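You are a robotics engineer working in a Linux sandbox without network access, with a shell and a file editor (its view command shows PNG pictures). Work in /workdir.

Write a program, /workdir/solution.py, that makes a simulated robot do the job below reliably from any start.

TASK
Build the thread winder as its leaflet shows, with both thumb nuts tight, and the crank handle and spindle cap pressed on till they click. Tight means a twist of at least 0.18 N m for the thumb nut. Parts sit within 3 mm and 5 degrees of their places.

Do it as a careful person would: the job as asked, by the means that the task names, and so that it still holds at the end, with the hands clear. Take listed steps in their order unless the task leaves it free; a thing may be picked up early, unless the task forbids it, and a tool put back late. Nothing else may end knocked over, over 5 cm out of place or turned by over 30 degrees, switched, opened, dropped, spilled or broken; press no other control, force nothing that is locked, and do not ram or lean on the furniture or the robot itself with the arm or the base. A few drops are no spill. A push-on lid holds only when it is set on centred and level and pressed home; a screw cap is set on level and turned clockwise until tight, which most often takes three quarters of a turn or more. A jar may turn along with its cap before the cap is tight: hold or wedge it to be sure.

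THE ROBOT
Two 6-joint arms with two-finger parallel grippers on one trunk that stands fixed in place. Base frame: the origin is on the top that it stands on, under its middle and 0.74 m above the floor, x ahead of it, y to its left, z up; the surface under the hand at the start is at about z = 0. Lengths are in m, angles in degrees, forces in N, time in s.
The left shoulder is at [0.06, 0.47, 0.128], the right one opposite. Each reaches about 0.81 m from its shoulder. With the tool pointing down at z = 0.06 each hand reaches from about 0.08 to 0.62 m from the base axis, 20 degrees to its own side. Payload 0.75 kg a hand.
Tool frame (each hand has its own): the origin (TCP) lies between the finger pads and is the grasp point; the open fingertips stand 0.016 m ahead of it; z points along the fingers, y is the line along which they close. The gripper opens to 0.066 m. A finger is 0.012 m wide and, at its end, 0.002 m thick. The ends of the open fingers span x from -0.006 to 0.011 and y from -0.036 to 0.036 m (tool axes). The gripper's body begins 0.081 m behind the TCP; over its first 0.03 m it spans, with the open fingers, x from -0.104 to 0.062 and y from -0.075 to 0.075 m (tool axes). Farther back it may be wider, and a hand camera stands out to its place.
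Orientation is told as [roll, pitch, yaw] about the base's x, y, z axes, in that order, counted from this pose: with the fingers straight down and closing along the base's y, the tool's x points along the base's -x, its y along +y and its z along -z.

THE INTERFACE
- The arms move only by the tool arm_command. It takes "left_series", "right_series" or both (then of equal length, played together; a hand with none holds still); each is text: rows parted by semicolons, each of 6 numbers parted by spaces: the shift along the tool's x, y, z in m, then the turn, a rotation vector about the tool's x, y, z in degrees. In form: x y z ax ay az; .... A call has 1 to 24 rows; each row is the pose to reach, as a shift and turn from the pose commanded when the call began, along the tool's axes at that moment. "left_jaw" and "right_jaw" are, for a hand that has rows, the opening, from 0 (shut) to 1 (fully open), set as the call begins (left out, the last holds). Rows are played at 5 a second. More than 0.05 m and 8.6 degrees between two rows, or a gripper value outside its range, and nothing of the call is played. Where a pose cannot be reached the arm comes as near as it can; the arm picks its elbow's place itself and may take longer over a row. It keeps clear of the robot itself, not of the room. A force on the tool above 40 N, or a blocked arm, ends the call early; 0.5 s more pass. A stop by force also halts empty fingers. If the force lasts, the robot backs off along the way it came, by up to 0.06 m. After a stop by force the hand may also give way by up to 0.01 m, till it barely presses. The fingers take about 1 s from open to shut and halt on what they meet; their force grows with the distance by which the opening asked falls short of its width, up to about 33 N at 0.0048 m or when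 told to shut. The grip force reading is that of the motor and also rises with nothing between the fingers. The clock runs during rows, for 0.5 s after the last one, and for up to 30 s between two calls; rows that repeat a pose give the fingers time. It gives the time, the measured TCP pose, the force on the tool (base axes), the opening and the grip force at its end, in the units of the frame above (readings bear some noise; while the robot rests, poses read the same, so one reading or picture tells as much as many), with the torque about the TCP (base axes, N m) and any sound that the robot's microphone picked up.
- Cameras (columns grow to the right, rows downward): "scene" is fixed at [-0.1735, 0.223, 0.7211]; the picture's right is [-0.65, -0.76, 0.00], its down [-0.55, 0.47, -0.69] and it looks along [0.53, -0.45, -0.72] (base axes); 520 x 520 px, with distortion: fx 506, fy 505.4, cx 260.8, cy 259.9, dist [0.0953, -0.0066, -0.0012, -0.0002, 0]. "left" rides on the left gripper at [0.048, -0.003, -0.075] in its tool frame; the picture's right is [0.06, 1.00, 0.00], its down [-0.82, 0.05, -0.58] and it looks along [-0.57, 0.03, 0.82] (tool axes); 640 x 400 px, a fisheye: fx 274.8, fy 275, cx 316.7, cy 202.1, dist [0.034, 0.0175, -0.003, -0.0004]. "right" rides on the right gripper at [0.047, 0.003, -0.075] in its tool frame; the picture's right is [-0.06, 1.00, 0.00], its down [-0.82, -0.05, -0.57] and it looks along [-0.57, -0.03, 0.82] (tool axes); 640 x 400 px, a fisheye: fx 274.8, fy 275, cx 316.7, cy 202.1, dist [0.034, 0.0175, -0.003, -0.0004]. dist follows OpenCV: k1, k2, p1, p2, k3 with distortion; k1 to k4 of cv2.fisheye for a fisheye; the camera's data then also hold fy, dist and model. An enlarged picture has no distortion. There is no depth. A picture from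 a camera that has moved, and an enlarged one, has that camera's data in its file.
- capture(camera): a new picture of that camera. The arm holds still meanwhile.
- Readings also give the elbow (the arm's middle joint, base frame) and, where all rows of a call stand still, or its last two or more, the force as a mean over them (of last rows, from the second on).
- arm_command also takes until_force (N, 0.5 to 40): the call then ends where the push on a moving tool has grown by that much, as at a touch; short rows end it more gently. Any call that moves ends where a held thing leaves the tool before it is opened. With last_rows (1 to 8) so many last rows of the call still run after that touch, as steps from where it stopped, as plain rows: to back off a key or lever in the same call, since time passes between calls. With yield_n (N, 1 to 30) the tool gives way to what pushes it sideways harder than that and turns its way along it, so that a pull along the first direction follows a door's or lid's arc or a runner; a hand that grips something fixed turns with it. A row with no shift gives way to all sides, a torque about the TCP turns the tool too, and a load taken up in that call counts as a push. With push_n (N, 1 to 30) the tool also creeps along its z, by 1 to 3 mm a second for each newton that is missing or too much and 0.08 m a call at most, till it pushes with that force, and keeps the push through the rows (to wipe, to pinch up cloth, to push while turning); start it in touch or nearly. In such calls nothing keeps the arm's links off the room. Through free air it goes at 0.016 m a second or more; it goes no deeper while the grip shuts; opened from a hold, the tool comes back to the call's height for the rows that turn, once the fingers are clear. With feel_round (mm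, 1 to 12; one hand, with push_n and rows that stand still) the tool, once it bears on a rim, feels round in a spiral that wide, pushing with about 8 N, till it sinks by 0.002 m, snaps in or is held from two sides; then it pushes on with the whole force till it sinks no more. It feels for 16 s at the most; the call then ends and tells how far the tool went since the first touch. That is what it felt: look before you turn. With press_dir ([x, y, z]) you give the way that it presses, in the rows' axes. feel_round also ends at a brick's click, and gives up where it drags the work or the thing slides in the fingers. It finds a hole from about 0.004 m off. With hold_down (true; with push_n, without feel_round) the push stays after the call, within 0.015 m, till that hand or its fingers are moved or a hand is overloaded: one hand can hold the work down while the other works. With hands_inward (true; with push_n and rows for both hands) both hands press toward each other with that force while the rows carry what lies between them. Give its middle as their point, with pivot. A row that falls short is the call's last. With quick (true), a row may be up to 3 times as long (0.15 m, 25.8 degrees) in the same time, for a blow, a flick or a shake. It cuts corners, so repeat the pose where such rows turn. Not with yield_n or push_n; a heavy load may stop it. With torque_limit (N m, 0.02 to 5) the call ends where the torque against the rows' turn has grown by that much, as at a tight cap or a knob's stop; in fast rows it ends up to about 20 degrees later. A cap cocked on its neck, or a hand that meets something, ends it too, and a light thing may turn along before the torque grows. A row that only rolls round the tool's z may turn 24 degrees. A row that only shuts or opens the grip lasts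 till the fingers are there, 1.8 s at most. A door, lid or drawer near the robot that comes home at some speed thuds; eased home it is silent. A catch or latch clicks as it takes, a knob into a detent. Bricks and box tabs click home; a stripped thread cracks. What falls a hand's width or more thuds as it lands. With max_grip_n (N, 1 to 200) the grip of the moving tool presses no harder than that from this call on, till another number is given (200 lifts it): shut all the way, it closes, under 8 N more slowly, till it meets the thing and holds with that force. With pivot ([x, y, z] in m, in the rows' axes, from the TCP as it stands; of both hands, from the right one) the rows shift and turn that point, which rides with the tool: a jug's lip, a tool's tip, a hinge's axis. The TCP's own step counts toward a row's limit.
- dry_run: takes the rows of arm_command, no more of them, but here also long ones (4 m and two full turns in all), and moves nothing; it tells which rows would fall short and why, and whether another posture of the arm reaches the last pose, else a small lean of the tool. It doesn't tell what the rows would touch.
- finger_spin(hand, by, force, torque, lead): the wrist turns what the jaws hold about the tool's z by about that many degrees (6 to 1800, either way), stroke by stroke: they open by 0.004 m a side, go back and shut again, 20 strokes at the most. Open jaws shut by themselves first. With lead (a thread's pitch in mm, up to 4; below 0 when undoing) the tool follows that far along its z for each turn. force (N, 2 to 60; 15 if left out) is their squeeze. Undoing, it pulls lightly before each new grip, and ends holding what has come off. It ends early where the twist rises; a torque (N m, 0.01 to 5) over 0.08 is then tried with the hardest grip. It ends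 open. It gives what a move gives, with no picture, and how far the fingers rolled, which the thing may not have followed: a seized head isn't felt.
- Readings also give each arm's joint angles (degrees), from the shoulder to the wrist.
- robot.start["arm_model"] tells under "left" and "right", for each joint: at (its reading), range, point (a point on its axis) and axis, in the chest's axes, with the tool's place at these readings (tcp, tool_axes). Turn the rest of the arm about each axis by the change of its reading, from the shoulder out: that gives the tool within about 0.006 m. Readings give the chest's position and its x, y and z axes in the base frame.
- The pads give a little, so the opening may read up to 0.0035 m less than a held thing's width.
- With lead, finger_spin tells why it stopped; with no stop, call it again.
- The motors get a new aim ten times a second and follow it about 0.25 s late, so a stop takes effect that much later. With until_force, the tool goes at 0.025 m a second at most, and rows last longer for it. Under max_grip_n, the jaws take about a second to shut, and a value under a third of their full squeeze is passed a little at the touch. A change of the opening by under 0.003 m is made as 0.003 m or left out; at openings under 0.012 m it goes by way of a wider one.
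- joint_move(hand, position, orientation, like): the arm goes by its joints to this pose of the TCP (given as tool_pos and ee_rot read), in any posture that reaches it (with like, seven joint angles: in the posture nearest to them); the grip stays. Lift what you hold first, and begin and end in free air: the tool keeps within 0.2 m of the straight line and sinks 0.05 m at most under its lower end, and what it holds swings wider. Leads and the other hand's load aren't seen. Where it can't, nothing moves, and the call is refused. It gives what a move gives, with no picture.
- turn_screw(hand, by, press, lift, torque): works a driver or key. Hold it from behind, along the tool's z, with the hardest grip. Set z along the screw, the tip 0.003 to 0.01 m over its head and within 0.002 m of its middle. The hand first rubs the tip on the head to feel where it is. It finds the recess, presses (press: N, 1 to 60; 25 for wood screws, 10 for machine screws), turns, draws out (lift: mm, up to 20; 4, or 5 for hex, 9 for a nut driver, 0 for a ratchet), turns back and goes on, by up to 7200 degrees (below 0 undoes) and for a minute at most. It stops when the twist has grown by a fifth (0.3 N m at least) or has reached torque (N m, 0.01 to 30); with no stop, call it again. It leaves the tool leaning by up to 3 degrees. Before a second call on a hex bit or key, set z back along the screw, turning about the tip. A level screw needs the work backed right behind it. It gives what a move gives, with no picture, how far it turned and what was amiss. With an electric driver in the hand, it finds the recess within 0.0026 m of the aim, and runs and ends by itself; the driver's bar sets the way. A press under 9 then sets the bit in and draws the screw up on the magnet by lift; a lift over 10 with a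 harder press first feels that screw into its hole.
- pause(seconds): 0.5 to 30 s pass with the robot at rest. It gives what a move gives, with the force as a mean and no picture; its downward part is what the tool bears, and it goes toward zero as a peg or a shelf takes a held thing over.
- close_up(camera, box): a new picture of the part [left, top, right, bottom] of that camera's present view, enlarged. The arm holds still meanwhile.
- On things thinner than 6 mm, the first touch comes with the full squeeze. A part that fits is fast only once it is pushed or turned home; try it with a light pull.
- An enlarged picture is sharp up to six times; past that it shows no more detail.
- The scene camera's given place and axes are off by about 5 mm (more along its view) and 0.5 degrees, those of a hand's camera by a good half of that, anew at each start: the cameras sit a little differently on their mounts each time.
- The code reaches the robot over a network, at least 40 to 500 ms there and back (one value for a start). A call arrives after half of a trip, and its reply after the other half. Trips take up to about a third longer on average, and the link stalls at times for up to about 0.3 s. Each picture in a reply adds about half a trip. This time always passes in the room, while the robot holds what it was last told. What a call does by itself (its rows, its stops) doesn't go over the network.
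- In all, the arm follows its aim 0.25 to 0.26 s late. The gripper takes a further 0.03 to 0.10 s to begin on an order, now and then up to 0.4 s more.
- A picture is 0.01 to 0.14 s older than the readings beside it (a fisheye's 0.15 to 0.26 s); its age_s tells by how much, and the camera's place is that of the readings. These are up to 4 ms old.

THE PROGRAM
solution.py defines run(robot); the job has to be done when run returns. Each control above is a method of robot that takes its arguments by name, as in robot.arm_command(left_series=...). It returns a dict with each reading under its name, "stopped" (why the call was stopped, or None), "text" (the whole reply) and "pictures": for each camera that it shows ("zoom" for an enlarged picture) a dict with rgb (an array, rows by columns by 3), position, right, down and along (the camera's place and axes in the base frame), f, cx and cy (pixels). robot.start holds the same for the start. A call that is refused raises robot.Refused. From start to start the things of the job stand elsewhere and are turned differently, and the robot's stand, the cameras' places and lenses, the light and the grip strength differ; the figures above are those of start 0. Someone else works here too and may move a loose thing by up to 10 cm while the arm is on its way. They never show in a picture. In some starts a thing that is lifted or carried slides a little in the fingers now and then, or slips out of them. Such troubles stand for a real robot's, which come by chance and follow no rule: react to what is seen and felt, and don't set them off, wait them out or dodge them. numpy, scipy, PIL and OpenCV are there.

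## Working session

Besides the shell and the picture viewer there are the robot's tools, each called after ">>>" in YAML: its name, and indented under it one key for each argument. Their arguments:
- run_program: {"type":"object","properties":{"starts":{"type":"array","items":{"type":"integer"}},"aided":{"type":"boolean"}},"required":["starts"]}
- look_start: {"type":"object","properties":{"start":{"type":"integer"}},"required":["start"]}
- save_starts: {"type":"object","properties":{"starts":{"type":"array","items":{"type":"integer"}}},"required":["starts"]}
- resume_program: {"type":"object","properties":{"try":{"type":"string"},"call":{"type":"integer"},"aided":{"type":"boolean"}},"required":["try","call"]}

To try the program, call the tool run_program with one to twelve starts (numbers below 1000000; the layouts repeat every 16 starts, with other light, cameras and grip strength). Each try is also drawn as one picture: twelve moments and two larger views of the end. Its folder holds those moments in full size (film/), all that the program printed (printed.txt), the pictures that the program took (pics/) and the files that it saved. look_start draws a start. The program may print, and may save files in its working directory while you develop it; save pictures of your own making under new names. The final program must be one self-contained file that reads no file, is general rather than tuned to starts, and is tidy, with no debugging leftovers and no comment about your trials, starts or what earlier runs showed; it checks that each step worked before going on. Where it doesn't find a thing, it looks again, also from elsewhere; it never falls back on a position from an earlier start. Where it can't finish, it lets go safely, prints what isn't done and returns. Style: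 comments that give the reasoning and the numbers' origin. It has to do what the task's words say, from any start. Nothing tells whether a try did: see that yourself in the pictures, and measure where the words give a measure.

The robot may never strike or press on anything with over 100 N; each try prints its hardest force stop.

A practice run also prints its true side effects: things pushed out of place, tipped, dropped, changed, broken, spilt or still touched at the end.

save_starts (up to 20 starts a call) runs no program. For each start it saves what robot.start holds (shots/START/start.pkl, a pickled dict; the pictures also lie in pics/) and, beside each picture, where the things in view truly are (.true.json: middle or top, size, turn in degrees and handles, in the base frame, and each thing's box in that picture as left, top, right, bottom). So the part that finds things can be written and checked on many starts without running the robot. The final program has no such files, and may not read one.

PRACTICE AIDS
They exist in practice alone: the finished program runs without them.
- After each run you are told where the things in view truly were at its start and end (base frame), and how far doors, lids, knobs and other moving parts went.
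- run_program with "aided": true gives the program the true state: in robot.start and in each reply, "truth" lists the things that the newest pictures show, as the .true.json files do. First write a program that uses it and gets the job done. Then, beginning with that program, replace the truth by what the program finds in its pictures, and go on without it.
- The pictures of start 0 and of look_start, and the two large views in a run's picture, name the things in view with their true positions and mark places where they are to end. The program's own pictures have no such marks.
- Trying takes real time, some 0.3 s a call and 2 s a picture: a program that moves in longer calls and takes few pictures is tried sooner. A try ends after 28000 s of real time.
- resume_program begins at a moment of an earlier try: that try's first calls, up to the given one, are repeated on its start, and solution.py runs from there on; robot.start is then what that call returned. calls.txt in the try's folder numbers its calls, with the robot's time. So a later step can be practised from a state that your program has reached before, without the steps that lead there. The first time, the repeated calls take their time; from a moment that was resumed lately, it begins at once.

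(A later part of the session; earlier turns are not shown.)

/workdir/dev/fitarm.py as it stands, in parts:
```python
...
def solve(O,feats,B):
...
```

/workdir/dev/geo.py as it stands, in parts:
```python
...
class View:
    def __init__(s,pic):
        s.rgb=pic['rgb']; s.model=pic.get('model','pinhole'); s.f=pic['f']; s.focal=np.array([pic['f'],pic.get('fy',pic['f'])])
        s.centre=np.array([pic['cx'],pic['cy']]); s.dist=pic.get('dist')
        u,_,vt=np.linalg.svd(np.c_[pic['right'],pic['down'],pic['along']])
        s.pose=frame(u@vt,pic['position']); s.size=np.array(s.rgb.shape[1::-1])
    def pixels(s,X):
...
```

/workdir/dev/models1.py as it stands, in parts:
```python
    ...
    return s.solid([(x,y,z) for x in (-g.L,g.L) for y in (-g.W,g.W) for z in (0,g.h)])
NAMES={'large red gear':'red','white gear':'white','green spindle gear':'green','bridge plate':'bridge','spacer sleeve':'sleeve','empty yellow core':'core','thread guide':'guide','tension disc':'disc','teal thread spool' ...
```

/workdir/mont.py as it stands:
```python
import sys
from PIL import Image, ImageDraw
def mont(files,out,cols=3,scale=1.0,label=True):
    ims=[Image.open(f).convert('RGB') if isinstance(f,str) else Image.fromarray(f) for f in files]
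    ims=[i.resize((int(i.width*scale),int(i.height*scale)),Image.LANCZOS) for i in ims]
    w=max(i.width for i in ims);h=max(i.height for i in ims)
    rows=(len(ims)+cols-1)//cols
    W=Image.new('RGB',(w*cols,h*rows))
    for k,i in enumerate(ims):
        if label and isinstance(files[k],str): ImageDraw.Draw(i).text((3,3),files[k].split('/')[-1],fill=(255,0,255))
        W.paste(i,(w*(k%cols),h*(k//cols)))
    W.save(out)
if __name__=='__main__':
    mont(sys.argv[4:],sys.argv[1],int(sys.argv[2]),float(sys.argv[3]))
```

View /tmp/a.png

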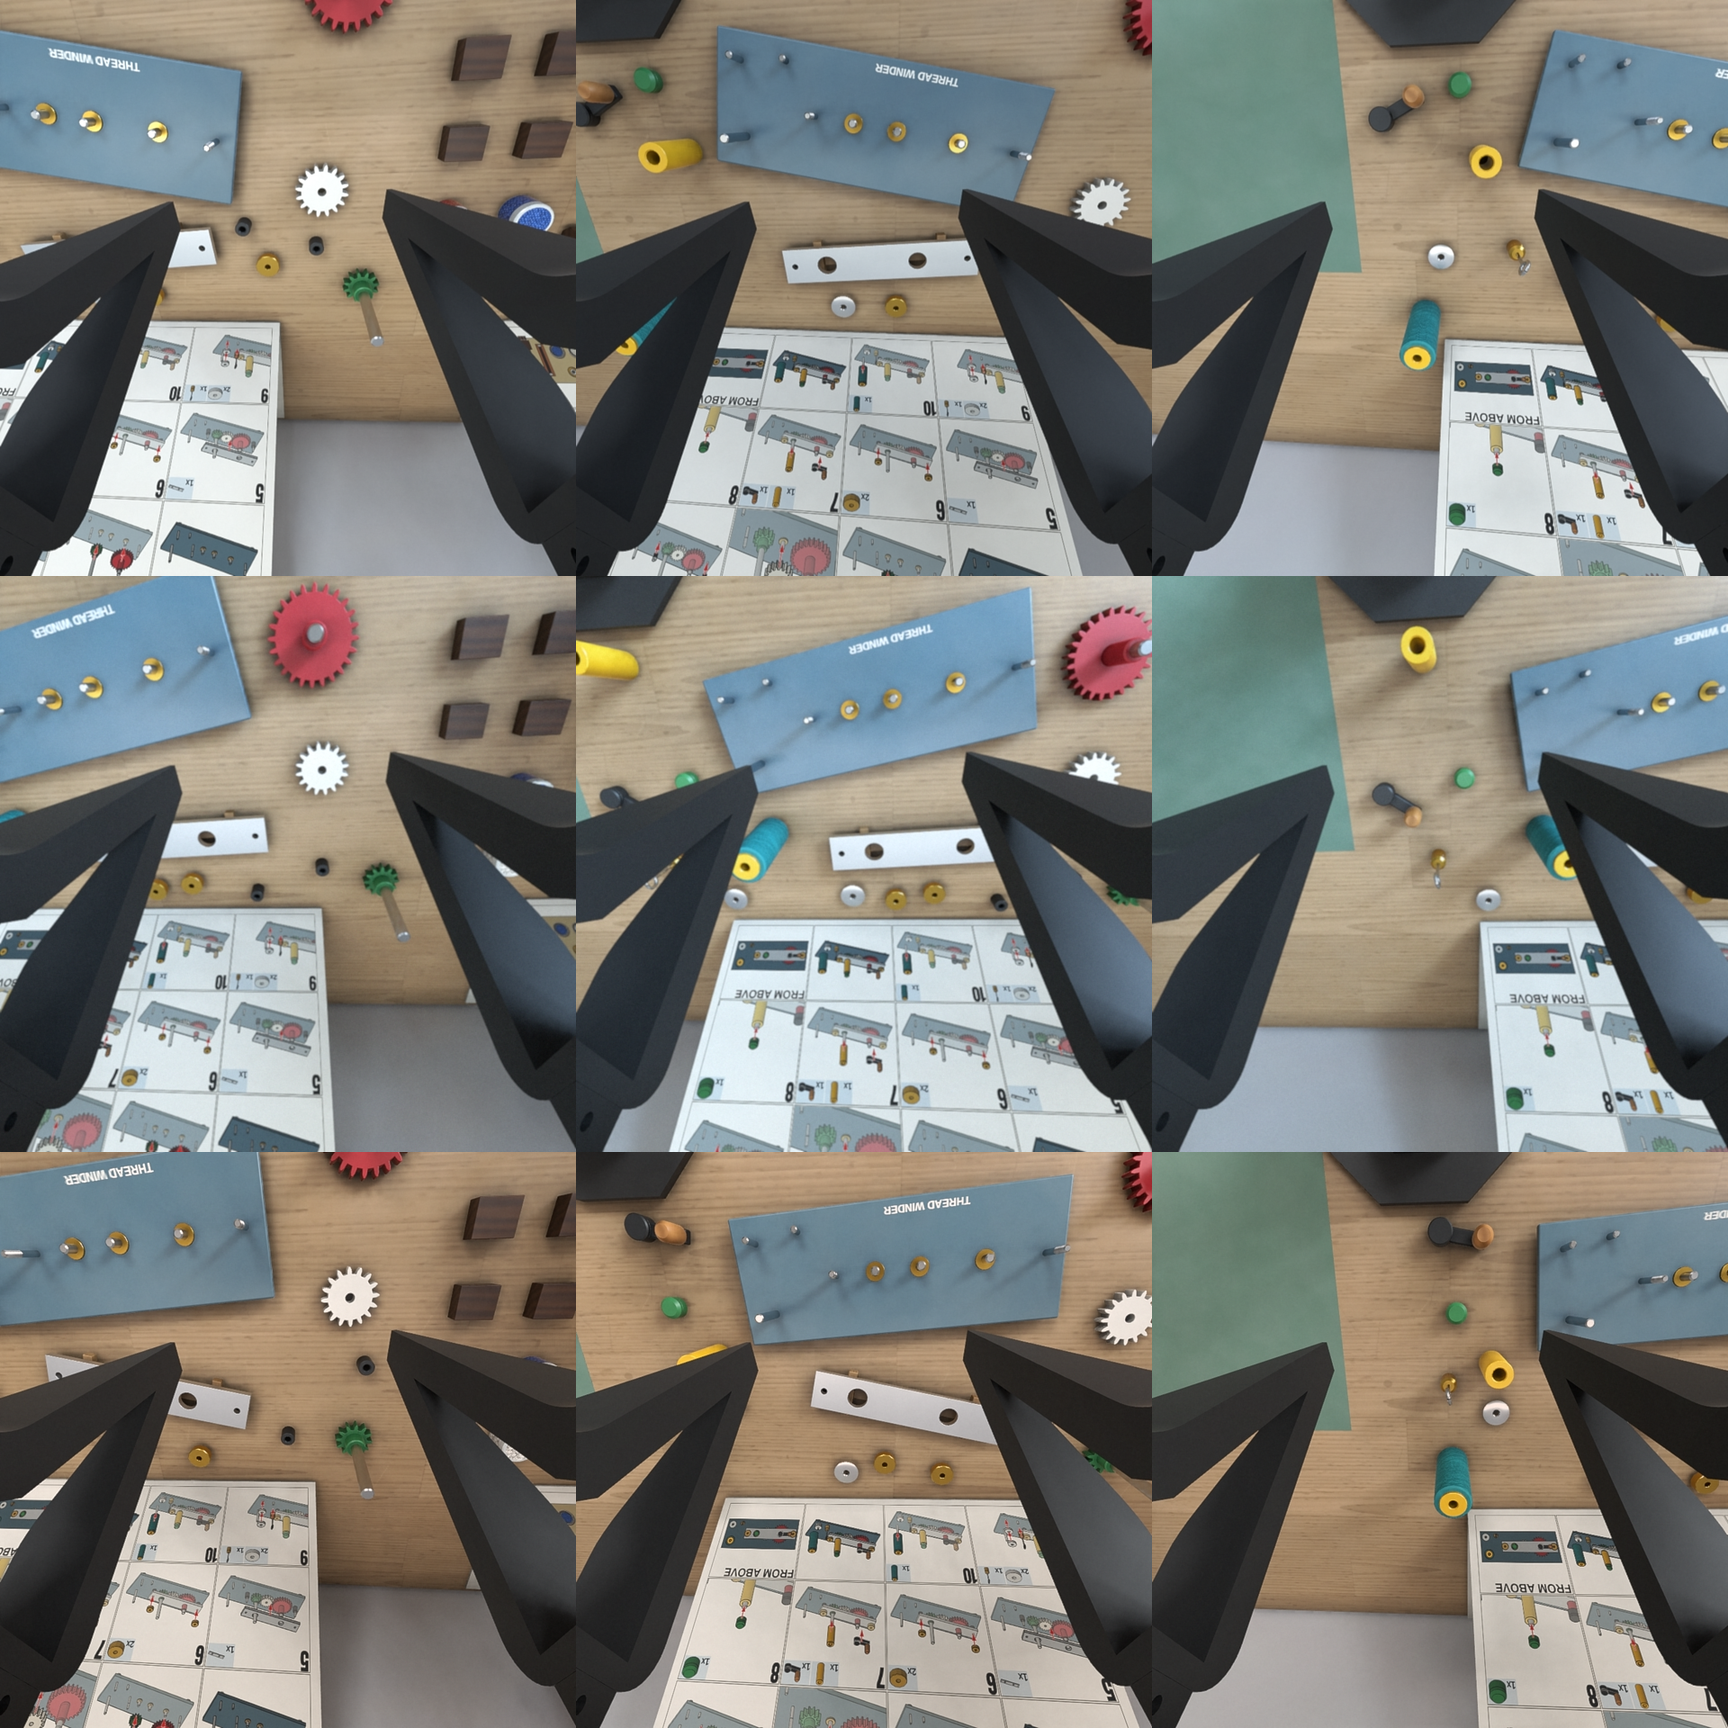

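View /tmp/b.png

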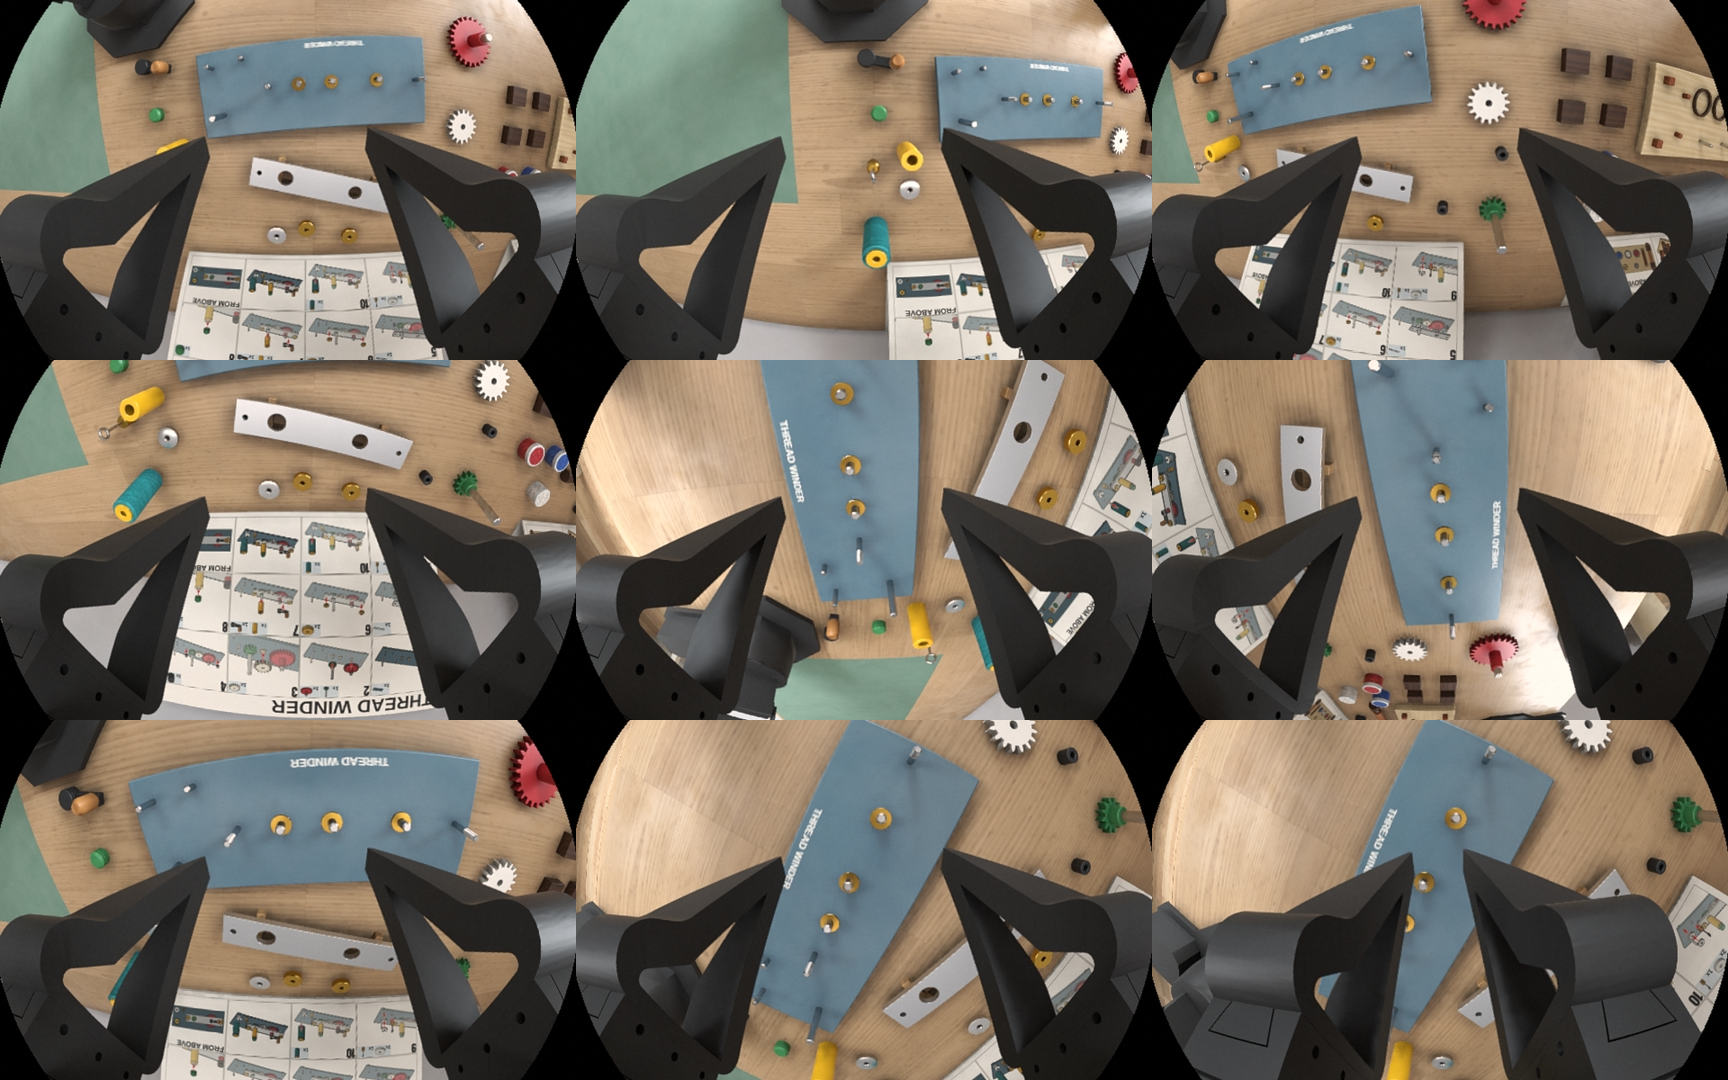

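```bash
mkdir -p /workdir/src; cd /workdir/src; cat > a_geometry.py <<'E'
"""Builds the thread winder in the order of its leaflet.

The arm's readings are off by degrees, while the bores leave some tenths of a millimetre, so
everything is measured with the hand's camera: edge models of the base and of the parts are fitted
to its pictures. Views of the base calibrate the joints, each part is measured again in the fingers,
and only the last centimetres are driven by the readings.

Lengths are in mm and angles in radians, unless said otherwise; a pose is a 4 x 4 matrix. A part's
origin is the middle of its underside. Sizes were measured in enlarged pictures of the parts.
"""
import cv2
import numpy as np
from scipy.spatial import ConvexHull
from scipy.spatial.transform import Rotation

DEG = np.pi / 180
UP = np.array([0.0, 0.0, 1.0])
DOWN = np.diag([-1.0, 1.0, -1.0])  # the tool's axes at zero roll, pitch and yaw


class Trouble(Exception):
    """A step that could not be done or confirmed."""


# ---------------------------------------------------------------- geometry

def frame(axes=np.eye(3), at=(0, 0, 0)):
    pose = np.eye(4)
    pose[:3, :3], pose[:3, 3] = axes, at
    return pose


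def inv(pose):
    return frame(pose[:3, :3].T, -pose[:3, :3].T @ pose[:3, 3])


def rot(vector):
    return cv2.Rodrigues(np.asarray(vector, float))[0]


def rotvec(axes):
    return Rotation.from_matrix(axes).as_rotvec()


def twist(vector):
    return frame(rot(vector[3:]), vector[:3])


def untwist(pose):
    return np.r_[pose[:3, 3], rotvec(pose[:3, :3])]


def flat(x=0.0, y=0.0, z=0.0, yaw=0.0):
    return frame(rot([0, 0, yaw]), (x, y, z))


def apply(pose, points):
    return np.asarray(points, float) @ pose[:3, :3].T + pose[:3, 3]


def unit(vectors):
    return vectors / np.maximum(np.linalg.norm(vectors, axis=-1, keepdims=True), 1e-12)


def norm(vector):
    return float(np.linalg.norm(vector))


def yaw_of(pose):
    return np.arctan2(pose[1, 0] - pose[0, 1], pose[0, 0] + pose[1, 1])


def tilt_of(pose):
    return np.arccos(np.clip(pose[2, 2], -1, 1))


def wrap(angle, period=2 * np.pi):
    return (angle + period / 2) % period - period / 2


def nearest_rotation(matrix):
    u, _, vt = np.linalg.svd(matrix)
    return u @ vt


def ring(count, radius=1.0, z=0.0):
    angles = np.arange(count) * 2 * np.pi / count
    return np.c_[radius * np.cos(angles), radius * np.sin(angles), np.full(count, float(z))]


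def corners(xs, ys, zs):
    return [(x, y, z) for x in xs for y in ys for z in zs]


def hull(points):
    """A convex solid, as rows (normal, offset) of its bounding planes."""
    planes = ConvexHull(np.asarray(points, float)).equations
    return planes[np.unique(planes.round(6), axis=0, return_index=True)[1]]


def drum(x, y, radius, z0, z1):
    """A standing cylinder as a twelve-sided solid of about the same section."""
    sides = ring(12)
    return np.r_[np.c_[sides, -sides @ [x, y, 0] - 0.985 * radius], [[0, 0, 1, -z1], [0, 0, -1, z0]]]


def moved(solid, pose):
    normals = solid[:, :3] @ pose[:3, :3].T
    return np.c_[normals, solid[:, 3] - normals @ pose[:3, 3]]


def hidden(points, eye, solid, margin):
    """Whether the sight lines from the points to the eye cross the solid, grown by the margin."""
    a = points @ solid[:, :3].T + solid[:, 3] - margin
    b = solid[:, :3] @ eye + solid[:, 3] - margin
    cross = a / np.where(a == b, 1e-9, a - b)
    enter = np.where((a > 0) & (b <= 0), cross, 0).max(1)
    leave = np.where((a <= 0) & (b > 0), cross, 1).min(1)
    return ~((a > 0) & (b > 0)).any(1) & (enter < leave)


E
cat > b_shapes.py <<'E'
# ---------------------------------------------------------------- shapes

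class Shape:
    """The edges that a thing shows, the solids that hide what is behind it, and its bulk.

    Edges are sharp creases, the outlines of turned walls and the outlines of rounded ribs. The bulk
    is a cloud of points with a radius each, which the gripper has to keep clear of.
    """

    def __init__(self):
        self.creases = np.zeros((0, 13))  # point, tangent, the two faces' normals, own solid
        self.ribs = np.zeros((0, 11))  # point on the axis, tangent, outward, radius, own solid
        self.walls = []  # x, y, lower radius and height, upper radius and height, own solid
        self.solids = []
        self.bulk = np.zeros((0, 4))

    def crease(self, points, tangents, face_a, face_b):
        columns = [np.broadcast_to(c, points.shape) for c in (points, tangents, face_a, face_b)]
        self.creases = np.r_[self.creases, np.c_[(*columns, np.full(len(points), len(self.solids)))]]
        return self

    def line(self, a, b, face_a, face_b, count):
        a, b = np.array(a, float), np.array(b, float)
        return self.crease(np.linspace(a, b, 2 * count + 1)[1::2], unit(b - a), face_a, face_b)

    def rib(self, a, b, radius, outward, count):
        a, b = np.array(a, float), np.array(b, float)
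        rest = np.r_[unit(b - a), unit(np.array(outward, float)), radius, len(self.solids)]
        self.ribs = np.r_[self.ribs, np.c_[np.linspace(a, b, 2 * count + 1)[1::2], np.tile(rest, (count, 1))]]
        return self

    def circle(self, radius, z, x=0.0, y=0.0, faces=((0, 1), (0, 1))):
        out = ring(24 if radius < 6.5 else 40)
        return self.crease(out * radius + (x, y, z), np.cross(UP, out), *[out * r + UP * h for r, h in faces])

    def lathe(self, profile, x=0.0, y=0.0, smooth=()):
        """A turned piece; its profile (radius, height) runs from the foot up and in over the top."""
        profile = np.array(profile, float)
        steps = unit(np.diff(profile, axis=0))
        faces = np.r_[[[0, -1]], np.c_[steps[:, 1], -steps[:, 0]], [[0, 1]]]
        for i, (radius, z) in enumerate(profile):
            if i not in smooth:
                self.circle(radius, z, x, y, faces[i:i + 2])
        for a, b in zip(profile[:-1], profile[1:]):
            if b[1] - a[1] > 1.9:
                self.walls.append((x, y, *a, *b, len(self.solids)))
        return self.round_solid(profile[:, 0].max(), profile[0, 1], profile[-1, 1], x, y)

    def round_solid(self, radius, z0, z1, x=0.0, y=0.0):
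        self.solids.append(drum(x, y, radius, z0, z1))
        for z in np.linspace(z1, z0, int((z1 - z0) / 7) + 2):
            if radius < 4.5:
                points = np.array([[x, y, z, radius]])
            else:
                count = int(radius * 0.9) + 6
                points = np.c_[ring(count, radius, z) + (x, y, 0), np.zeros(count)]
            self.bulk = np.r_[self.bulk, points]
        return self

    def box_solid(self, xs, ys, zs):
        self.solids.append(hull(corners(xs, ys, zs)))
        top = np.array(corners(*[np.linspace(a, b, int((b - a) / 7) + 2) for a, b in (xs, ys)], zs[1:]))
        self.bulk = np.r_[self.bulk, np.c_[top, np.zeros(len(top))]]
        return self

    def rounded_box(self, xs, ys, zs, radius, pitch):
        (x0, x1), (y0, y1), (z0, z1) = [(a + radius, b - radius) for a, b in (xs, ys, zs)]
        for z, up in ((z0, -1), (z1, 1)):
            for side, x, y in ((-1, x0, y0), (1, x1, y1)):
                self.rib((x0, y, z), (x1, y, z), radius, (0, side, up), int((x1 - x0) / pitch))
                self.rib((x, y0, z), (x, y1, z), radius, (side, 0, up), int((y1 - y0) / pitch))
        return self.box_solid(*[(a + radius / 2, b - radius / 2) for a, b in (xs, ys, zs)])

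    def bore(self, radius, z):
        """The mouth of a bore, with its 1 mm chamfer."""
        return self.circle(radius + 1, z).circle(radius, z - 1)

    def teeth(self, count):
        """The top outline of a 12 mm thick gear of module 3, with a tooth on the x axis."""
        pitch = 1.5 * count
        flank = np.array([(pitch - 3.75, 2.05, 12), (pitch, 1.73, 12), (pitch + 2.4, 0.62, 12)])
        tooth = np.r_[flank * (1, -1, 1), flank[::-1]]
        outline = np.concatenate([apply(flat(yaw=k * 2 * np.pi / count), tooth) for k in range(count)])
        for a, b in zip(outline, np.roll(outline, -1, 0)):
            self.line(a, b, UP, UP, 2 if norm(b - a) > 2.5 else 1)
        self.round_solid(pitch + 2.4, 0, 11.9)
        self.solids[-1] = drum(0, 0, pitch, 0, 11.9)
        return self

    def edges(self, eye, others=()):
        """Points and tangents of the edges seen from the eye, past the other solids."""
        c, r = self.creases, self.ribs
        sight = unit(eye - c[:, :3])
        facing = np.maximum((sight * c[:, 6:9]).sum(1), (sight * c[:, 9:12]).sum(1)) > 0.03
        found = [c[facing][:, [0, 1, 2, 3, 4, 5, 12]]]
        aside = unit(np.cross(r[:, 3:6], eye - r[:, :3]))
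        lean = (aside * r[:, 6:9]).sum(1)
        rims = r[:, :3] + aside * (np.sign(lean) * r[:, 9])[:, None]
        found.append(np.c_[rims, r[:, 3:6], r[:, 10]][abs(lean) > 0.7071])
        for x, y, r0, z0, r1, z1, own in self.walls:
            dx, dy = eye[0] - x, eye[1] - y
            cosine = (r0 + (r1 - r0) / (z1 - z0) * (eye[2] - z0)) / max(np.hypot(dx, dy), 1e-6)
            count = int(np.clip((z1 - z0) / 1.5, 3, 16))
            for side in (-1, 1) if abs(cosine) < 0.9 else ():
                angle = np.arctan2(dy, dx) + side * np.arccos(cosine)
                a, b = [np.array([x + k * np.cos(angle), y + k * np.sin(angle), z]) for k, z in ((r0, z0), (r1, z1))]
                rest = np.tile(np.r_[unit(b - a), own], (count, 1))
                found.append(np.c_[np.linspace(a, b, 2 * count + 1)[1::2], rest])
        found = np.concatenate(found)
        for k, solid in enumerate(self.solids):
            found = found[(found[:, 6] == k) | ~hidden(found[:, :3], eye, solid, -0.1)]
        for solid in others:
            found = found[~hidden(found[:, :3], eye, solid, 0.8)]
        return found[:, :3], found[:, 3:6]


# The base's pins by the part that each takes: x, y, radius and height of the tip. Its plate's top is at 16.
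PINS = {"stud A": (-137.1, 0.35, 2.94, 52.25), "stud B": (58.0, 0.35, 2.94, 52.25),
        "red gear": (-82.8, 0.35, 4.0, 32.0), "white gear": (-22.27, 0.35, 4.0, 32.0),
        "green gear": (20.18, 0.35, 4.0, 32.0), "thread guide": (90.65, -41.72, 3.0, 30.1),
        "tension disc": (132.85, -35.68, 3.0, 42.05), "spool": (125.2, 30.9, 4.03, 65.5)}


def base_shape():
    shape = Shape().rounded_box((-155, 155), (-59.85, 59.85), (7, 16), 1.5, 4.2)
    for name, (x, y, radius, top) in PINS.items():
        chamfer = 1.0
        if name.endswith("gear"):
            shape.lathe([(8.8, 16), (8.8, 17.8)], x, y)
            chamfer = 1.18
        shape.lathe([(radius, 16), (radius, top - chamfer), (radius - chamfer, top)], x, y, smooth=[0])
    return shape


def bridge_shape():
    shape = Shape()
    for z, up in ((0, -UP), (7.8, UP)):
        for side in (-1, 1):
            shape.line((-109.5, 21 * side, z), (109.5, 21 * side, z), up, (0, side, 0), 60)
            shape.line((109.5 * side, -21, z), (109.5 * side, 21, z), up, (side, 0, 0), 16)
    for x, radius in ((-97.55, 3.55), (-43.25, 10.1), (59.75, 11.1), (97.55, 3.55)):
        shape.circle(radius, 7.8, x)
    return shape.box_solid((-109.5, 109.5), (-21, 21), (0, 7.8))


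def nut_shape():
    """A twelve-sided wheel, 26 across its flats, on a boss."""
    shape = Shape().lathe([(7.1, 0), (7.1, 4)], smooth=[1]).circle(3.2, 13)
    for k in range(12):
        turn, half = rot([0, 0, k * np.pi / 6]), np.tan(np.pi / 12)
        for r, z, a, b in ((13, 4.6, (0.7, 0, -0.7), (1, 0, 0)), (13, 12.4, (1, 0, 0), (0.7, 0, 0.7)),
                           (12.4, 13, (0.7, 0, 0.7), UP)):
            shape.line(turn @ (r, -r * half, z), turn @ (r, r * half, z), turn @ a, turn @ b, 4)
    return shape.round_solid(13.2, 4, 13)


def guide_shape():
    """A brass foot with a wire, and on that an eye which faces along x."""
    shape = Shape().lathe([(8.9, 0), (8.9, 15.5), (8.9, 20.5), (5.95, 23.5)])
    shape.lathe([(1.95, 23.5), (1.95, 52.5)], smooth=[0, 1])
    middle = np.array([0, 0, 61.4])
    eye = [middle + 6.85 * np.array([0, np.sin(a), -np.cos(a)]) for a in np.linspace(0.3, 2 * np.pi - 0.3, 25)]
    for a, b in zip(eye[:-1], eye[1:]):
        for outward in (a + b - 2 * middle, 2 * middle - a - b, (1, 0, 0), (-1, 0, 0)):
            shape.rib(a, b, 1.9, outward, 1)
    shape.bulk = np.r_[shape.bulk, np.c_[eye, np.full(25, 2)]]
    return shape


def crank_shape():
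    """The origin is under the hub; the arm and the knob lie toward -x."""
    shape = Shape().lathe([(12, 0), (12, 10.3), (12, 14.1), (10.8, 15.3)])
    shape.lathe([(6, 9), (9, 13.8), (9, 33.5), (6, 37.7)], -40.2, smooth=[2])
    return shape.rounded_box((-46.2, -8), (-7, 7), (0, 8.9), 1.7, 2.0)


def tube_shape(radius, height, bore):
    profile = [(radius - 0.6, 0), (radius, 0.6), (radius, height - 0.6), (radius - 0.6, height)]
    return Shape().bore(bore, height).lathe(profile, smooth=[0])


def finger_shape(gap):
    """The fingers in the tool's frame: wedges whose tips lie off its axis, toward the camera."""
    shape = Shape()
    for side in (-1, 1):
        def corner(back, near, outer):
            return (10.5 + 0.196 * back if near else 0.5 - 0.363 * back,
                    side * (gap / 2 + (1.64 + 0.452 * back if outer else 0.102 * back)), 16 - back)
        inward = (0, -side, 0)
        shape.line(corner(0, 0, 0), corner(0, 1, 0), inward, UP, 14)
        shape.line(corner(0, 1, 0), corner(0, 1, 1), (1, 0, 0), UP, 3)
        shape.line(corner(1, 0, 0), corner(40, 0, 0), inward, (-1, 0, 0), 25)
        shape.line(corner(1, 1, 1), corner(35, 1, 1), (1, 0, 0.3), (0, side, 0), 25)
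        shape.line(corner(1, 1, 0), corner(40, 1, 0), (1, 0, 0.3), inward, 12)
        shape.solids.append(hull([corner(b, n, o) for b in (0, 62) for n in (0, 1) for o in (0, 1)]))
        shape.solids.append(hull(corners((-25, 31), (side * (gap / 2 + 6), side * (gap / 2 + 32)), (-44, -81))))
    return shape


SHAPES = {
    "base": base_shape(),
    "red gear": Shape().teeth(24).lathe([(9.45, 12), (9.45, 39.8), (8.25, 41)]).lathe([(6, 41), (6, 50.8), (4.8, 52)]),
    "green gear": Shape().teeth(12).lathe([(10.45, 12), (10.45, 26)]).lathe([(6, 26), (6, 97.8), (4.8, 99)]),
    "white gear": Shape().circle(4.3, 12).teeth(16),
    "sleeve": tube_shape(7.95, 17.1, 3.25),
    "bridge": bridge_shape(),
    "thumb nut": nut_shape(),
    "core": tube_shape(13.4, 62, 6.3),
    "crank": crank_shape(),
    "cap": Shape().lathe([(10.95, 0), (10.95, 9), (10.95, 12), (8, 15)]),
    "tension disc": Shape().bore(3.3, 9).lathe([(14.95, 0), (14.95, 8), (4.3, 9)], smooth=[2]),
    "thread guide": guide_shape(),
    "spool": Shape().lathe([(17, 4), (18.6, 6), (18.6, 87.8)], smooth=[0]).bore(4.35, 92).lathe([(12.7, 87.8), (12.7, 92)]),
}


E
cat > c_vision.py <<'E'
# ---------------------------------------------------------------- fitting shapes to pictures

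class View:
    """A picture (the fisheye's own or an enlarged, undistorted part) and the pose of its camera."""

    def __init__(self, picture):
        self.rgb = picture["rgb"]
        self.fisheye = picture["dist"] if picture.get("model") == "fisheye" else None
        self.focal = np.array([picture["f"], picture.get("fy", picture["f"])])
        self.centre = np.array([picture["cx"], picture["cy"]])
        self.size = np.array(self.rgb.shape[1::-1])
        axes = nearest_rotation(np.c_[picture["right"], picture["down"], picture["along"]])
        self.pose = frame(axes, 1000 * np.array(picture["position"]))
        self.cache = {}

    def pixels(self, points):
        """Where points in the camera's frame show."""
        if self.fisheye is None:
            return points[..., :2] / np.maximum(points[..., 2:], 1) * self.focal + self.centre
        radius = np.hypot(points[..., 0], points[..., 1]) + 1e-9
        angle = np.arctan2(radius, points[..., 2])
        bent = angle * np.polyval([*self.fisheye[::-1], 1], angle * angle)
        return points[..., :2] * (bent / radius)[..., None] * self.focal + self.centre

    def project(self, points):
        return self.pixels(apply(inv(self.pose), points))

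    def shows(self, pixels):
        inside = ((pixels > 3) & (pixels < self.size - 4)).all(-1)
        if self.fisheye is not None:  # the picture is black outside the lens's circle
            inside &= np.linalg.norm((pixels - self.centre) / self.focal, axis=-1) < 1.1
        return inside

    def smooth(self, sigma):
        """The square root evens out the contrast of dark and bright edges."""
        if sigma not in self.cache:
            self.cache[sigma] = cv2.GaussianBlur(22 * np.sqrt(self.rgb.astype(np.float32) + 12), (0, 0), sigma)
        return self.cache[sigma]

    def grain(self, sigma):
        """Direction (as a doubled angle) and presence of edges, spread over sigma pixels."""
        if ("grain", sigma) not in self.cache:
            image = self.smooth(0.8 if sigma < 2 else 1.2)
            gx, gy = cv2.Sobel(image, -1, 1, 0, scale=1 / 8), cv2.Sobel(image, -1, 0, 1, scale=1 / 8)
            xx, yy, xy = [np.einsum("ijk,ijk->ij", a, b) for a, b in ((gx, gx), (gy, gy), (gx, gy))]
            field = np.dstack([xx - yy, 2 * xy, xx + yy]) / (xx + yy + 30)[..., None]
            self.cache["grain", sigma] = cv2.GaussianBlur(field, (0, 0), sigma) * sigma ** 0.7
        return self.cache["grain", sigma]


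def sample(image, pixels):
    return cv2.remap(image, pixels.astype(np.float32), None, cv2.INTER_LINEAR, borderMode=cv2.BORDER_REPLICATE)


def outline(view, shape, pose, others):
    """The shape's visible edge points, with their pixels and their normals in the picture."""
    back, seen = inv(pose), inv(view.pose) @ pose
    points, tangents = shape.edges(apply(back, view.pose[:3, 3]), [moved(s, back) for s in others])
    ahead = apply(seen, points)
    pixels = view.pixels(ahead)
    along = unit(view.pixels(apply(seen, points + 0.1 * tangents)) - pixels)
    keep = view.shows(pixels) & (ahead[:, 2] > 5)
    return points[keep], pixels[keep], np.c_[along[keep, 1], -along[keep, 0]]


def sensitivity(view, pose, points, normals):
    """How far each edge point moves across its edge for a small twist of the shape."""
    seen = inv(view.pose) @ pose
    pixels = view.pixels(apply(seen, points))
    steps = [0.01 * axis for axis in np.eye(3)] + [1e-4 * np.cross(axis, points) for axis in np.eye(3)]
    shifts = [((view.pixels(apply(seen, points + step)) - pixels) * normals).sum(1) for step in steps]
    return np.transpose(shifts) / np.repeat([0.01, 1e-4], 3)


def nearest_edges(view, pixels, normals, reach):
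    """Offset and clearness (0 to 1) of the best edge within reach of each point, along its normal."""
    offsets = np.arange(-reach - 1, reach + 1.01, 0.5)
    probes = pixels[:, None] + offsets[:, None] * normals[:, None]
    along = np.c_[-normals[:, 1], normals[:, 0]][:, None]
    profile = sum(sample(view.smooth(0.7), probes + k * along) for k in (-1.2, 0, 1.2)) / 3
    slope = np.linalg.norm(profile[:, 2:] - profile[:, :-2], axis=-1)
    before, here, after = slope[:, :-2], slope[:, 1:-1], slope[:, 2:]
    clear = np.where((here >= before) & (here > after) & (here > 2), here / (here + 8), 0)
    best = np.arange(len(pixels)), (clear * np.exp(-2 * (offsets[2:-2] / reach) ** 2)).argmax(1)
    bend = np.minimum(before[best] - 2 * here[best] + after[best], -1e-6)
    return np.where(clear[best] > 0, offsets[2:-2][best[1]] + (before[best] - after[best]) / bend / 4, 0), clear[best]


class Fit:
    """A pose, the share of the expected edges that was found there, and how well they fix it."""

    def __init__(self, pose, share=0.0, information=np.zeros((6, 6)), count=0):
        self.pose, self.share, self.information, self.count = pose, share, information, count


def spread(shift, tilt=0.0, yaw=0.0, height=None):
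    """Standard deviations for a pose, from mm and degrees."""
    return np.maximum([shift, shift, shift if height is None else height, tilt * DEG, tilt * DEG, yaw * DEG], 1e-5)


def refine(shape, pose, views, doubt, others=(), prior=None, reaches=(6, 4, 2.5, 2)):
    """Robust least squares of the distances to the nearest edges, with the prior pose as a soft tie."""
    prior = pose if prior is None else prior
    for reach in reaches:
        rows = []
        for view in views:
            points, pixels, normals = outline(view, shape, pose, others)
            if len(points):
                rows.append(np.c_[sensitivity(view, pose, points, normals),
                                  np.transpose(nearest_edges(view, pixels, normals, reach))])
        if not rows:
            return Fit(pose)
        rows = np.concatenate(rows)
        moves, offsets, clear = rows[:, :6], rows[:, 6], rows[:, 7]
        pull, step = untwist(inv(prior) @ pose) / doubt ** 2, np.zeros(6)
        for _ in range(5):
            weights = clear / (1 + (4 * (offsets - moves @ step) / reach) ** 2) / (reach / 2) ** 2
            information = moves.T @ (moves * weights[:, None])
            step = np.linalg.solve(information + np.diag(doubt ** -2), moves.T @ (weights * offsets) - pull)
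        pose = pose @ twist(step)
    return Fit(pose, np.mean((abs(offsets - moves @ step) < 0.8) & (clear > 0.25)), information, len(rows))


def search(shape, pose, views, doubt, others=(), seed=0):
    """A random search, from blurred to sharp, for the pose whose edges lie best on the pictures'."""
    random = np.random.default_rng(seed)
    seen, speed = [], np.full(6, 1e-9)
    for view in views:
        points, _, normals = outline(view, shape, pose, others)
        some = random.permutation(len(points))[:200]
        if len(some) > 8:
            n = normals[some]
            seen.append((view, points[some], np.c_[n[:, 0] ** 2 - n[:, 1] ** 2, 2 * n.prod(1), np.full(len(n), 0.3)]))
            speed = np.maximum(speed, np.sqrt((sensitivity(view, pose, points[some], n) ** 2).mean(0)))
    if not seen:
        return pose
    trials = np.r_[np.zeros((1, 6)), random.normal(size=(1200, 6)) * doubt]
    for blur in [b for b in (12, 6, 3) if b < norm(speed * doubt) / 3] + [1.5]:
        for narrowing in (0.8, 0.4):
            turns, scores = Rotation.from_rotvec(trials[:, 3:]).as_matrix(), 0
            for view, points, wanted in seen:
                there = inv(view.pose) @ pose
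                ahead = points @ (there[:3, :3] @ turns).transpose(0, 2, 1) + apply(there, trials[:, :3])[:, None]
                scores = scores + np.einsum("ijk,jk->i", sample(view.grain(blur), view.pixels(ahead)), wanted)
            best = trials[np.argsort(-scores * np.exp(-0.02 * ((trials / doubt) ** 2).sum(1)))[:30]]
            step = np.minimum(blur * narrowing / speed, 0.4 * doubt)
            trials = np.r_[best, np.repeat(best, 12, 0) + random.normal(size=(360, 6)) * step]
    return pose @ twist(best[0])


def locate(shape, pose, views, doubt, others=(), enough=0.7, tries=2):
    """The best fit near the pose; further searches only while too few of the edges match."""
    best = Fit(pose)
    for seed in range(tries):
        fit = refine(shape, search(shape, pose, views, doubt, others, seed), views, doubt, others, pose)
        best = max(best, fit, key=lambda f: f.share)
        if best.share >= enough:
            break
    return best


E
cat > /workdir/dev/load.py <<'E'
# dev helper: executes the source parts into the caller's namespace
import glob,pickle,sys,time,json
sys.path.insert(0,'/workdir')
for _f in sorted(glob.glob('/workdir/src/[a-z]_*.py')): exec(compile(open(_f).read(),_f,'exec'))
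from mont import mont
np.set_printoptions(suppress=True,linewidth=200,precision=2)
def draw(view,items,scale=1):
    img=cv2.resize(view.rgb,None,fx=scale,fy=scale,interpolation=cv2.INTER_CUBIC)
    for it in items:
        P,uv,n=outline(view,it[0],it[1],it[2] if len(it)>2 else ())
        if len(P)==0: continue
        d,c=nearest_edges(view,uv,n,2)
        for u,dd,cc in zip(uv,d,c):
            cv2.circle(img,tuple(int(v) for v in ((u+0.5)*scale-0.5)*16),12,(0,255,0) if abs(dd)<0.8 and cc>0.25 else (255,0,255),-1,cv2.LINE_AA,4)
    return img
NAMES={'winder base':'base','large red gear':'red gear','white gear':'white gear','green spindle gear':'green gear','bridge plate':'bridge','spacer sleeve':'sleeve','empty yellow core':'core','thread guide':'thread guide','tension disc':'tension disc','teal thread spool':'spool','thumb nut':'thumb nut','crank handle':'crank','spindle cap':'cap'}
def true_things(truth):
    out=[]
    for t in truth:
        if t['name'] not in NAMES: continue
        k=NAMES[t['name']];T=flat(t['centre'][0]*1000,t['centre'][1]*1000,t['foot_top_z'][0]*1000,t['yaw']*DEG)
        if k=='crank': T=T@flat(18.6)
        out.append((k,T))
    return out
def vec(T): return untwist(T)*[1,1,1,1/DEG,1/DEG,1/DEG]
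E
cd /workdir; cat > /tmp/t1.py <<'E'
exec(open('/workdir/dev/load.py').read())
ims=[]
for s in range(16,24):
    st,out=pickle.load(open(f'/workdir/runs/014_start{s}/out.pkl','rb'));row=[]
    for tag,r,pics in (out[5],out[8]):
        v=View(pics[1]);Tt=frame(Rotation.from_euler('xyz',r['right_ee_rot'],degrees=True).as_matrix()@DOWN,1000*np.array(r['right_tool_pos']))
        t=time.time();sh=finger_shape(r['right_finger_gap']*1000);f=locate(sh,Tt,[v],spread(2.5,1,1));row+=[round(f.share,2),vec(inv(Tt)@f.pose)]
        if s<18: ims.append(draw(v,[(sh,f.pose)]))
    print(s,*row,round(time.time()-t,2))
mont(ims,'/tmp/a.png',cols=4,scale=0.7)
E
python3 /tmp/t1.py
```

```text
16 0.93 [-4.43 -1.5  -1.27 -0.25  0.07 -0.14] 0.91 [-5.99 -0.19 -1.47 -0.05 -0.15  0.1 ] 0.14
17 0.97 [ 0.16  1.23 -1.98 -0.1   0.28 -0.06] 0.87 [-0.23 -0.37 -0.3  -0.05  0.2  -0.11] 0.09
18 0.95 [-1.73  0.14 -1.25 -0.35  0.19 -0.42] 0.93 [-2.37  1.95 -0.23  0.05  0.06 -0.24] 0.13
19 0.98 [-0.92  0.94  0.33 -0.12  0.4  -0.34] 0.99 [-2.18 -0.14  0.23  0.06  0.25 -0.03] 0.11
20 0.97 [ 1.09  3.07 -3.98 -0.53 -0.09 -0.35] 0.84 [ 2.24  2.84 -2.91 -0.3  -0.12 -0.44] 0.1
21 0.99 [ 1.38 -3.04 -2.35  0.02  0.22 -0.18] 0.87 [ 1.33 -4.04 -0.64  0.24  0.04  0.09] 0.08
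22 0.98 [-1.5   1.29 -0.62 -0.46  0.05 -0.21] 0.96 [-1.55 -0.04 -0.68 -0.2   0.02  0.07] 0.16
23 0.99 [-3.3   1.39  0.94 -0.17  0.22 -0.14] 0.93 [-3.61  0.42  1.6   0.14 -0.    0.19] 0.13
```

View /tmp/a.png

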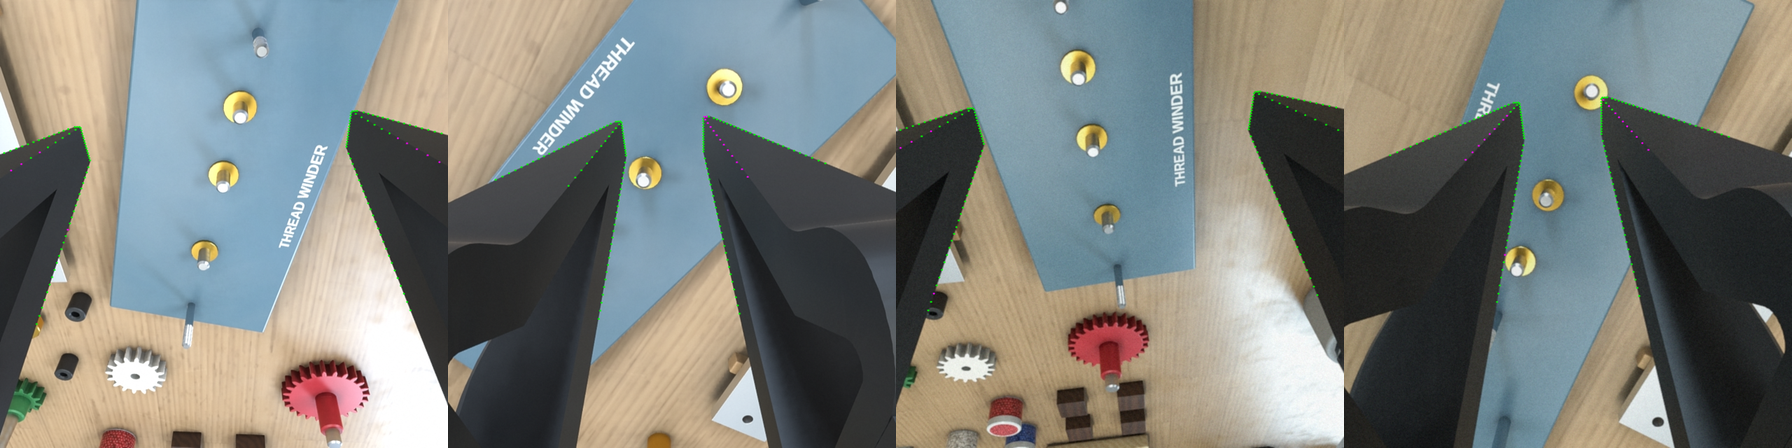

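```bash
cd /workdir; cat > /tmp/t1.py <<'E'
exec(open('/workdir/dev/load.py').read())
def tool(r): return frame(Rotation.from_euler('xyz',r['right_ee_rot'],degrees=True).as_matrix()@DOWN,1000*np.array(r['right_tool_pos']))
for s in (16,17):
    st,out=pickle.load(open(f'/workdir/runs/014_start{s}/out.pkl','rb'))
    print(s,vec(inv(tool(st))@View(st['pictures']['right']).pose))
    for tag,r,pics in out: print(tag,*[vec(inv(tool(r))@View(p).pose) for p in pics])
st,D=pickle.load(open('/workdir/runs/013_start5/out.pkl','rb'))
x=np.array([vec(inv(tool(r))@View(p).pose) for tag,C,r,p in D]);print(x.mean(0),x.std(0))
print(out[0][2][0].keys(),out[0][2][0]['position'],out[0][2][0]['right'])
E
python3 /tmp/t1.py
```

```text
16 [ 46.65   2.09 -75.08 -26.81 -28.53  90.22]
survey [ 46.99   2.29 -75.13 -26.81 -28.56  90.26] [ 47.02   2.39 -75.23 -26.82 -28.56  90.26]
survey [ 46.75   2.35 -75.04 -26.84 -28.53  90.31] [ 46.84   2.25 -75.02 -26.83 -28.53  90.31]
survey [ 46.82   2.12 -75.06 -26.78 -28.55  90.3 ] [ 45.29   4.31 -71.74 -26.67 -28.53  90.44]
leaf [ 46.82   2.3  -74.79 -26.81 -28.63  90.21]
calib [ 47.17   3.49 -75.05 -26.89 -28.52  90.24]
calib [ 47.95   2.02 -74.92 -26.79 -28.49  90.3 ] [ 47.95   2.02 -74.92 -26.79 -28.49  90.3 ]
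calib [ 46.69   2.22 -75.26 -26.84 -28.54  90.31]
calib [ 46.65   3.21 -75.47 -26.93 -28.56  90.26]
fing [ 46.77   3.14 -75.33 -26.97 -28.55  90.28] [ 46.77   3.14 -75.33 -26.97 -28.54  90.28]
17 [ 48.51   2.73 -74.76 -26.85 -28.57  90.23]
survey [ 48.6    2.92 -74.72 -26.88 -28.6   90.21] [ 48.62   2.91 -74.82 -26.89 -28.6   90.22]
survey [ 48.35   3.   -74.65 -26.88 -28.55  90.25] [ 48.35   2.9  -74.65 -26.87 -28.55  90.25]
survey [ 48.43   2.88 -74.46 -26.94 -28.6   90.25] [ 48.43   2.88 -74.46 -26.94 -28.6   90.25]
leaf [ 48.66   3.07 -74.98 -26.81 -28.58  90.3 ]
calib [ 47.54   1.66 -74.63 -26.83 -28.54  90.23]
calib [ 47.66   3.9  -75.01 -26.85 -28.58  90.26] [ 47.66   3.9  -75.01 -26.85 -28.57  90.26]
calib [ 48.59   2.91 -74.96 -26.89 -28.54  90.28]
calib [ 47.77   2.3  -74.75 -26.86 -28.51  90.28]
fing [ 47.88   2.17 -74.63 -26.95 -28.56  90.24] [ 47.88   2.17 -74.63 -26.94 -28.55  90.25]
[ 46.94   2.03 -74.92 -26.8  -28.49  90.28] [0.21 0.19 0.21 0.04 0.06 0.03]
dict_keys(['position', 'right', 'down', 'along', 'f', 'cx', 'cy', 'fy', 'dist', 'model', 'age_s', 'rgb']) [ 0.24 -0.22  0.35] [ 0.06  1.   -0.03]
```

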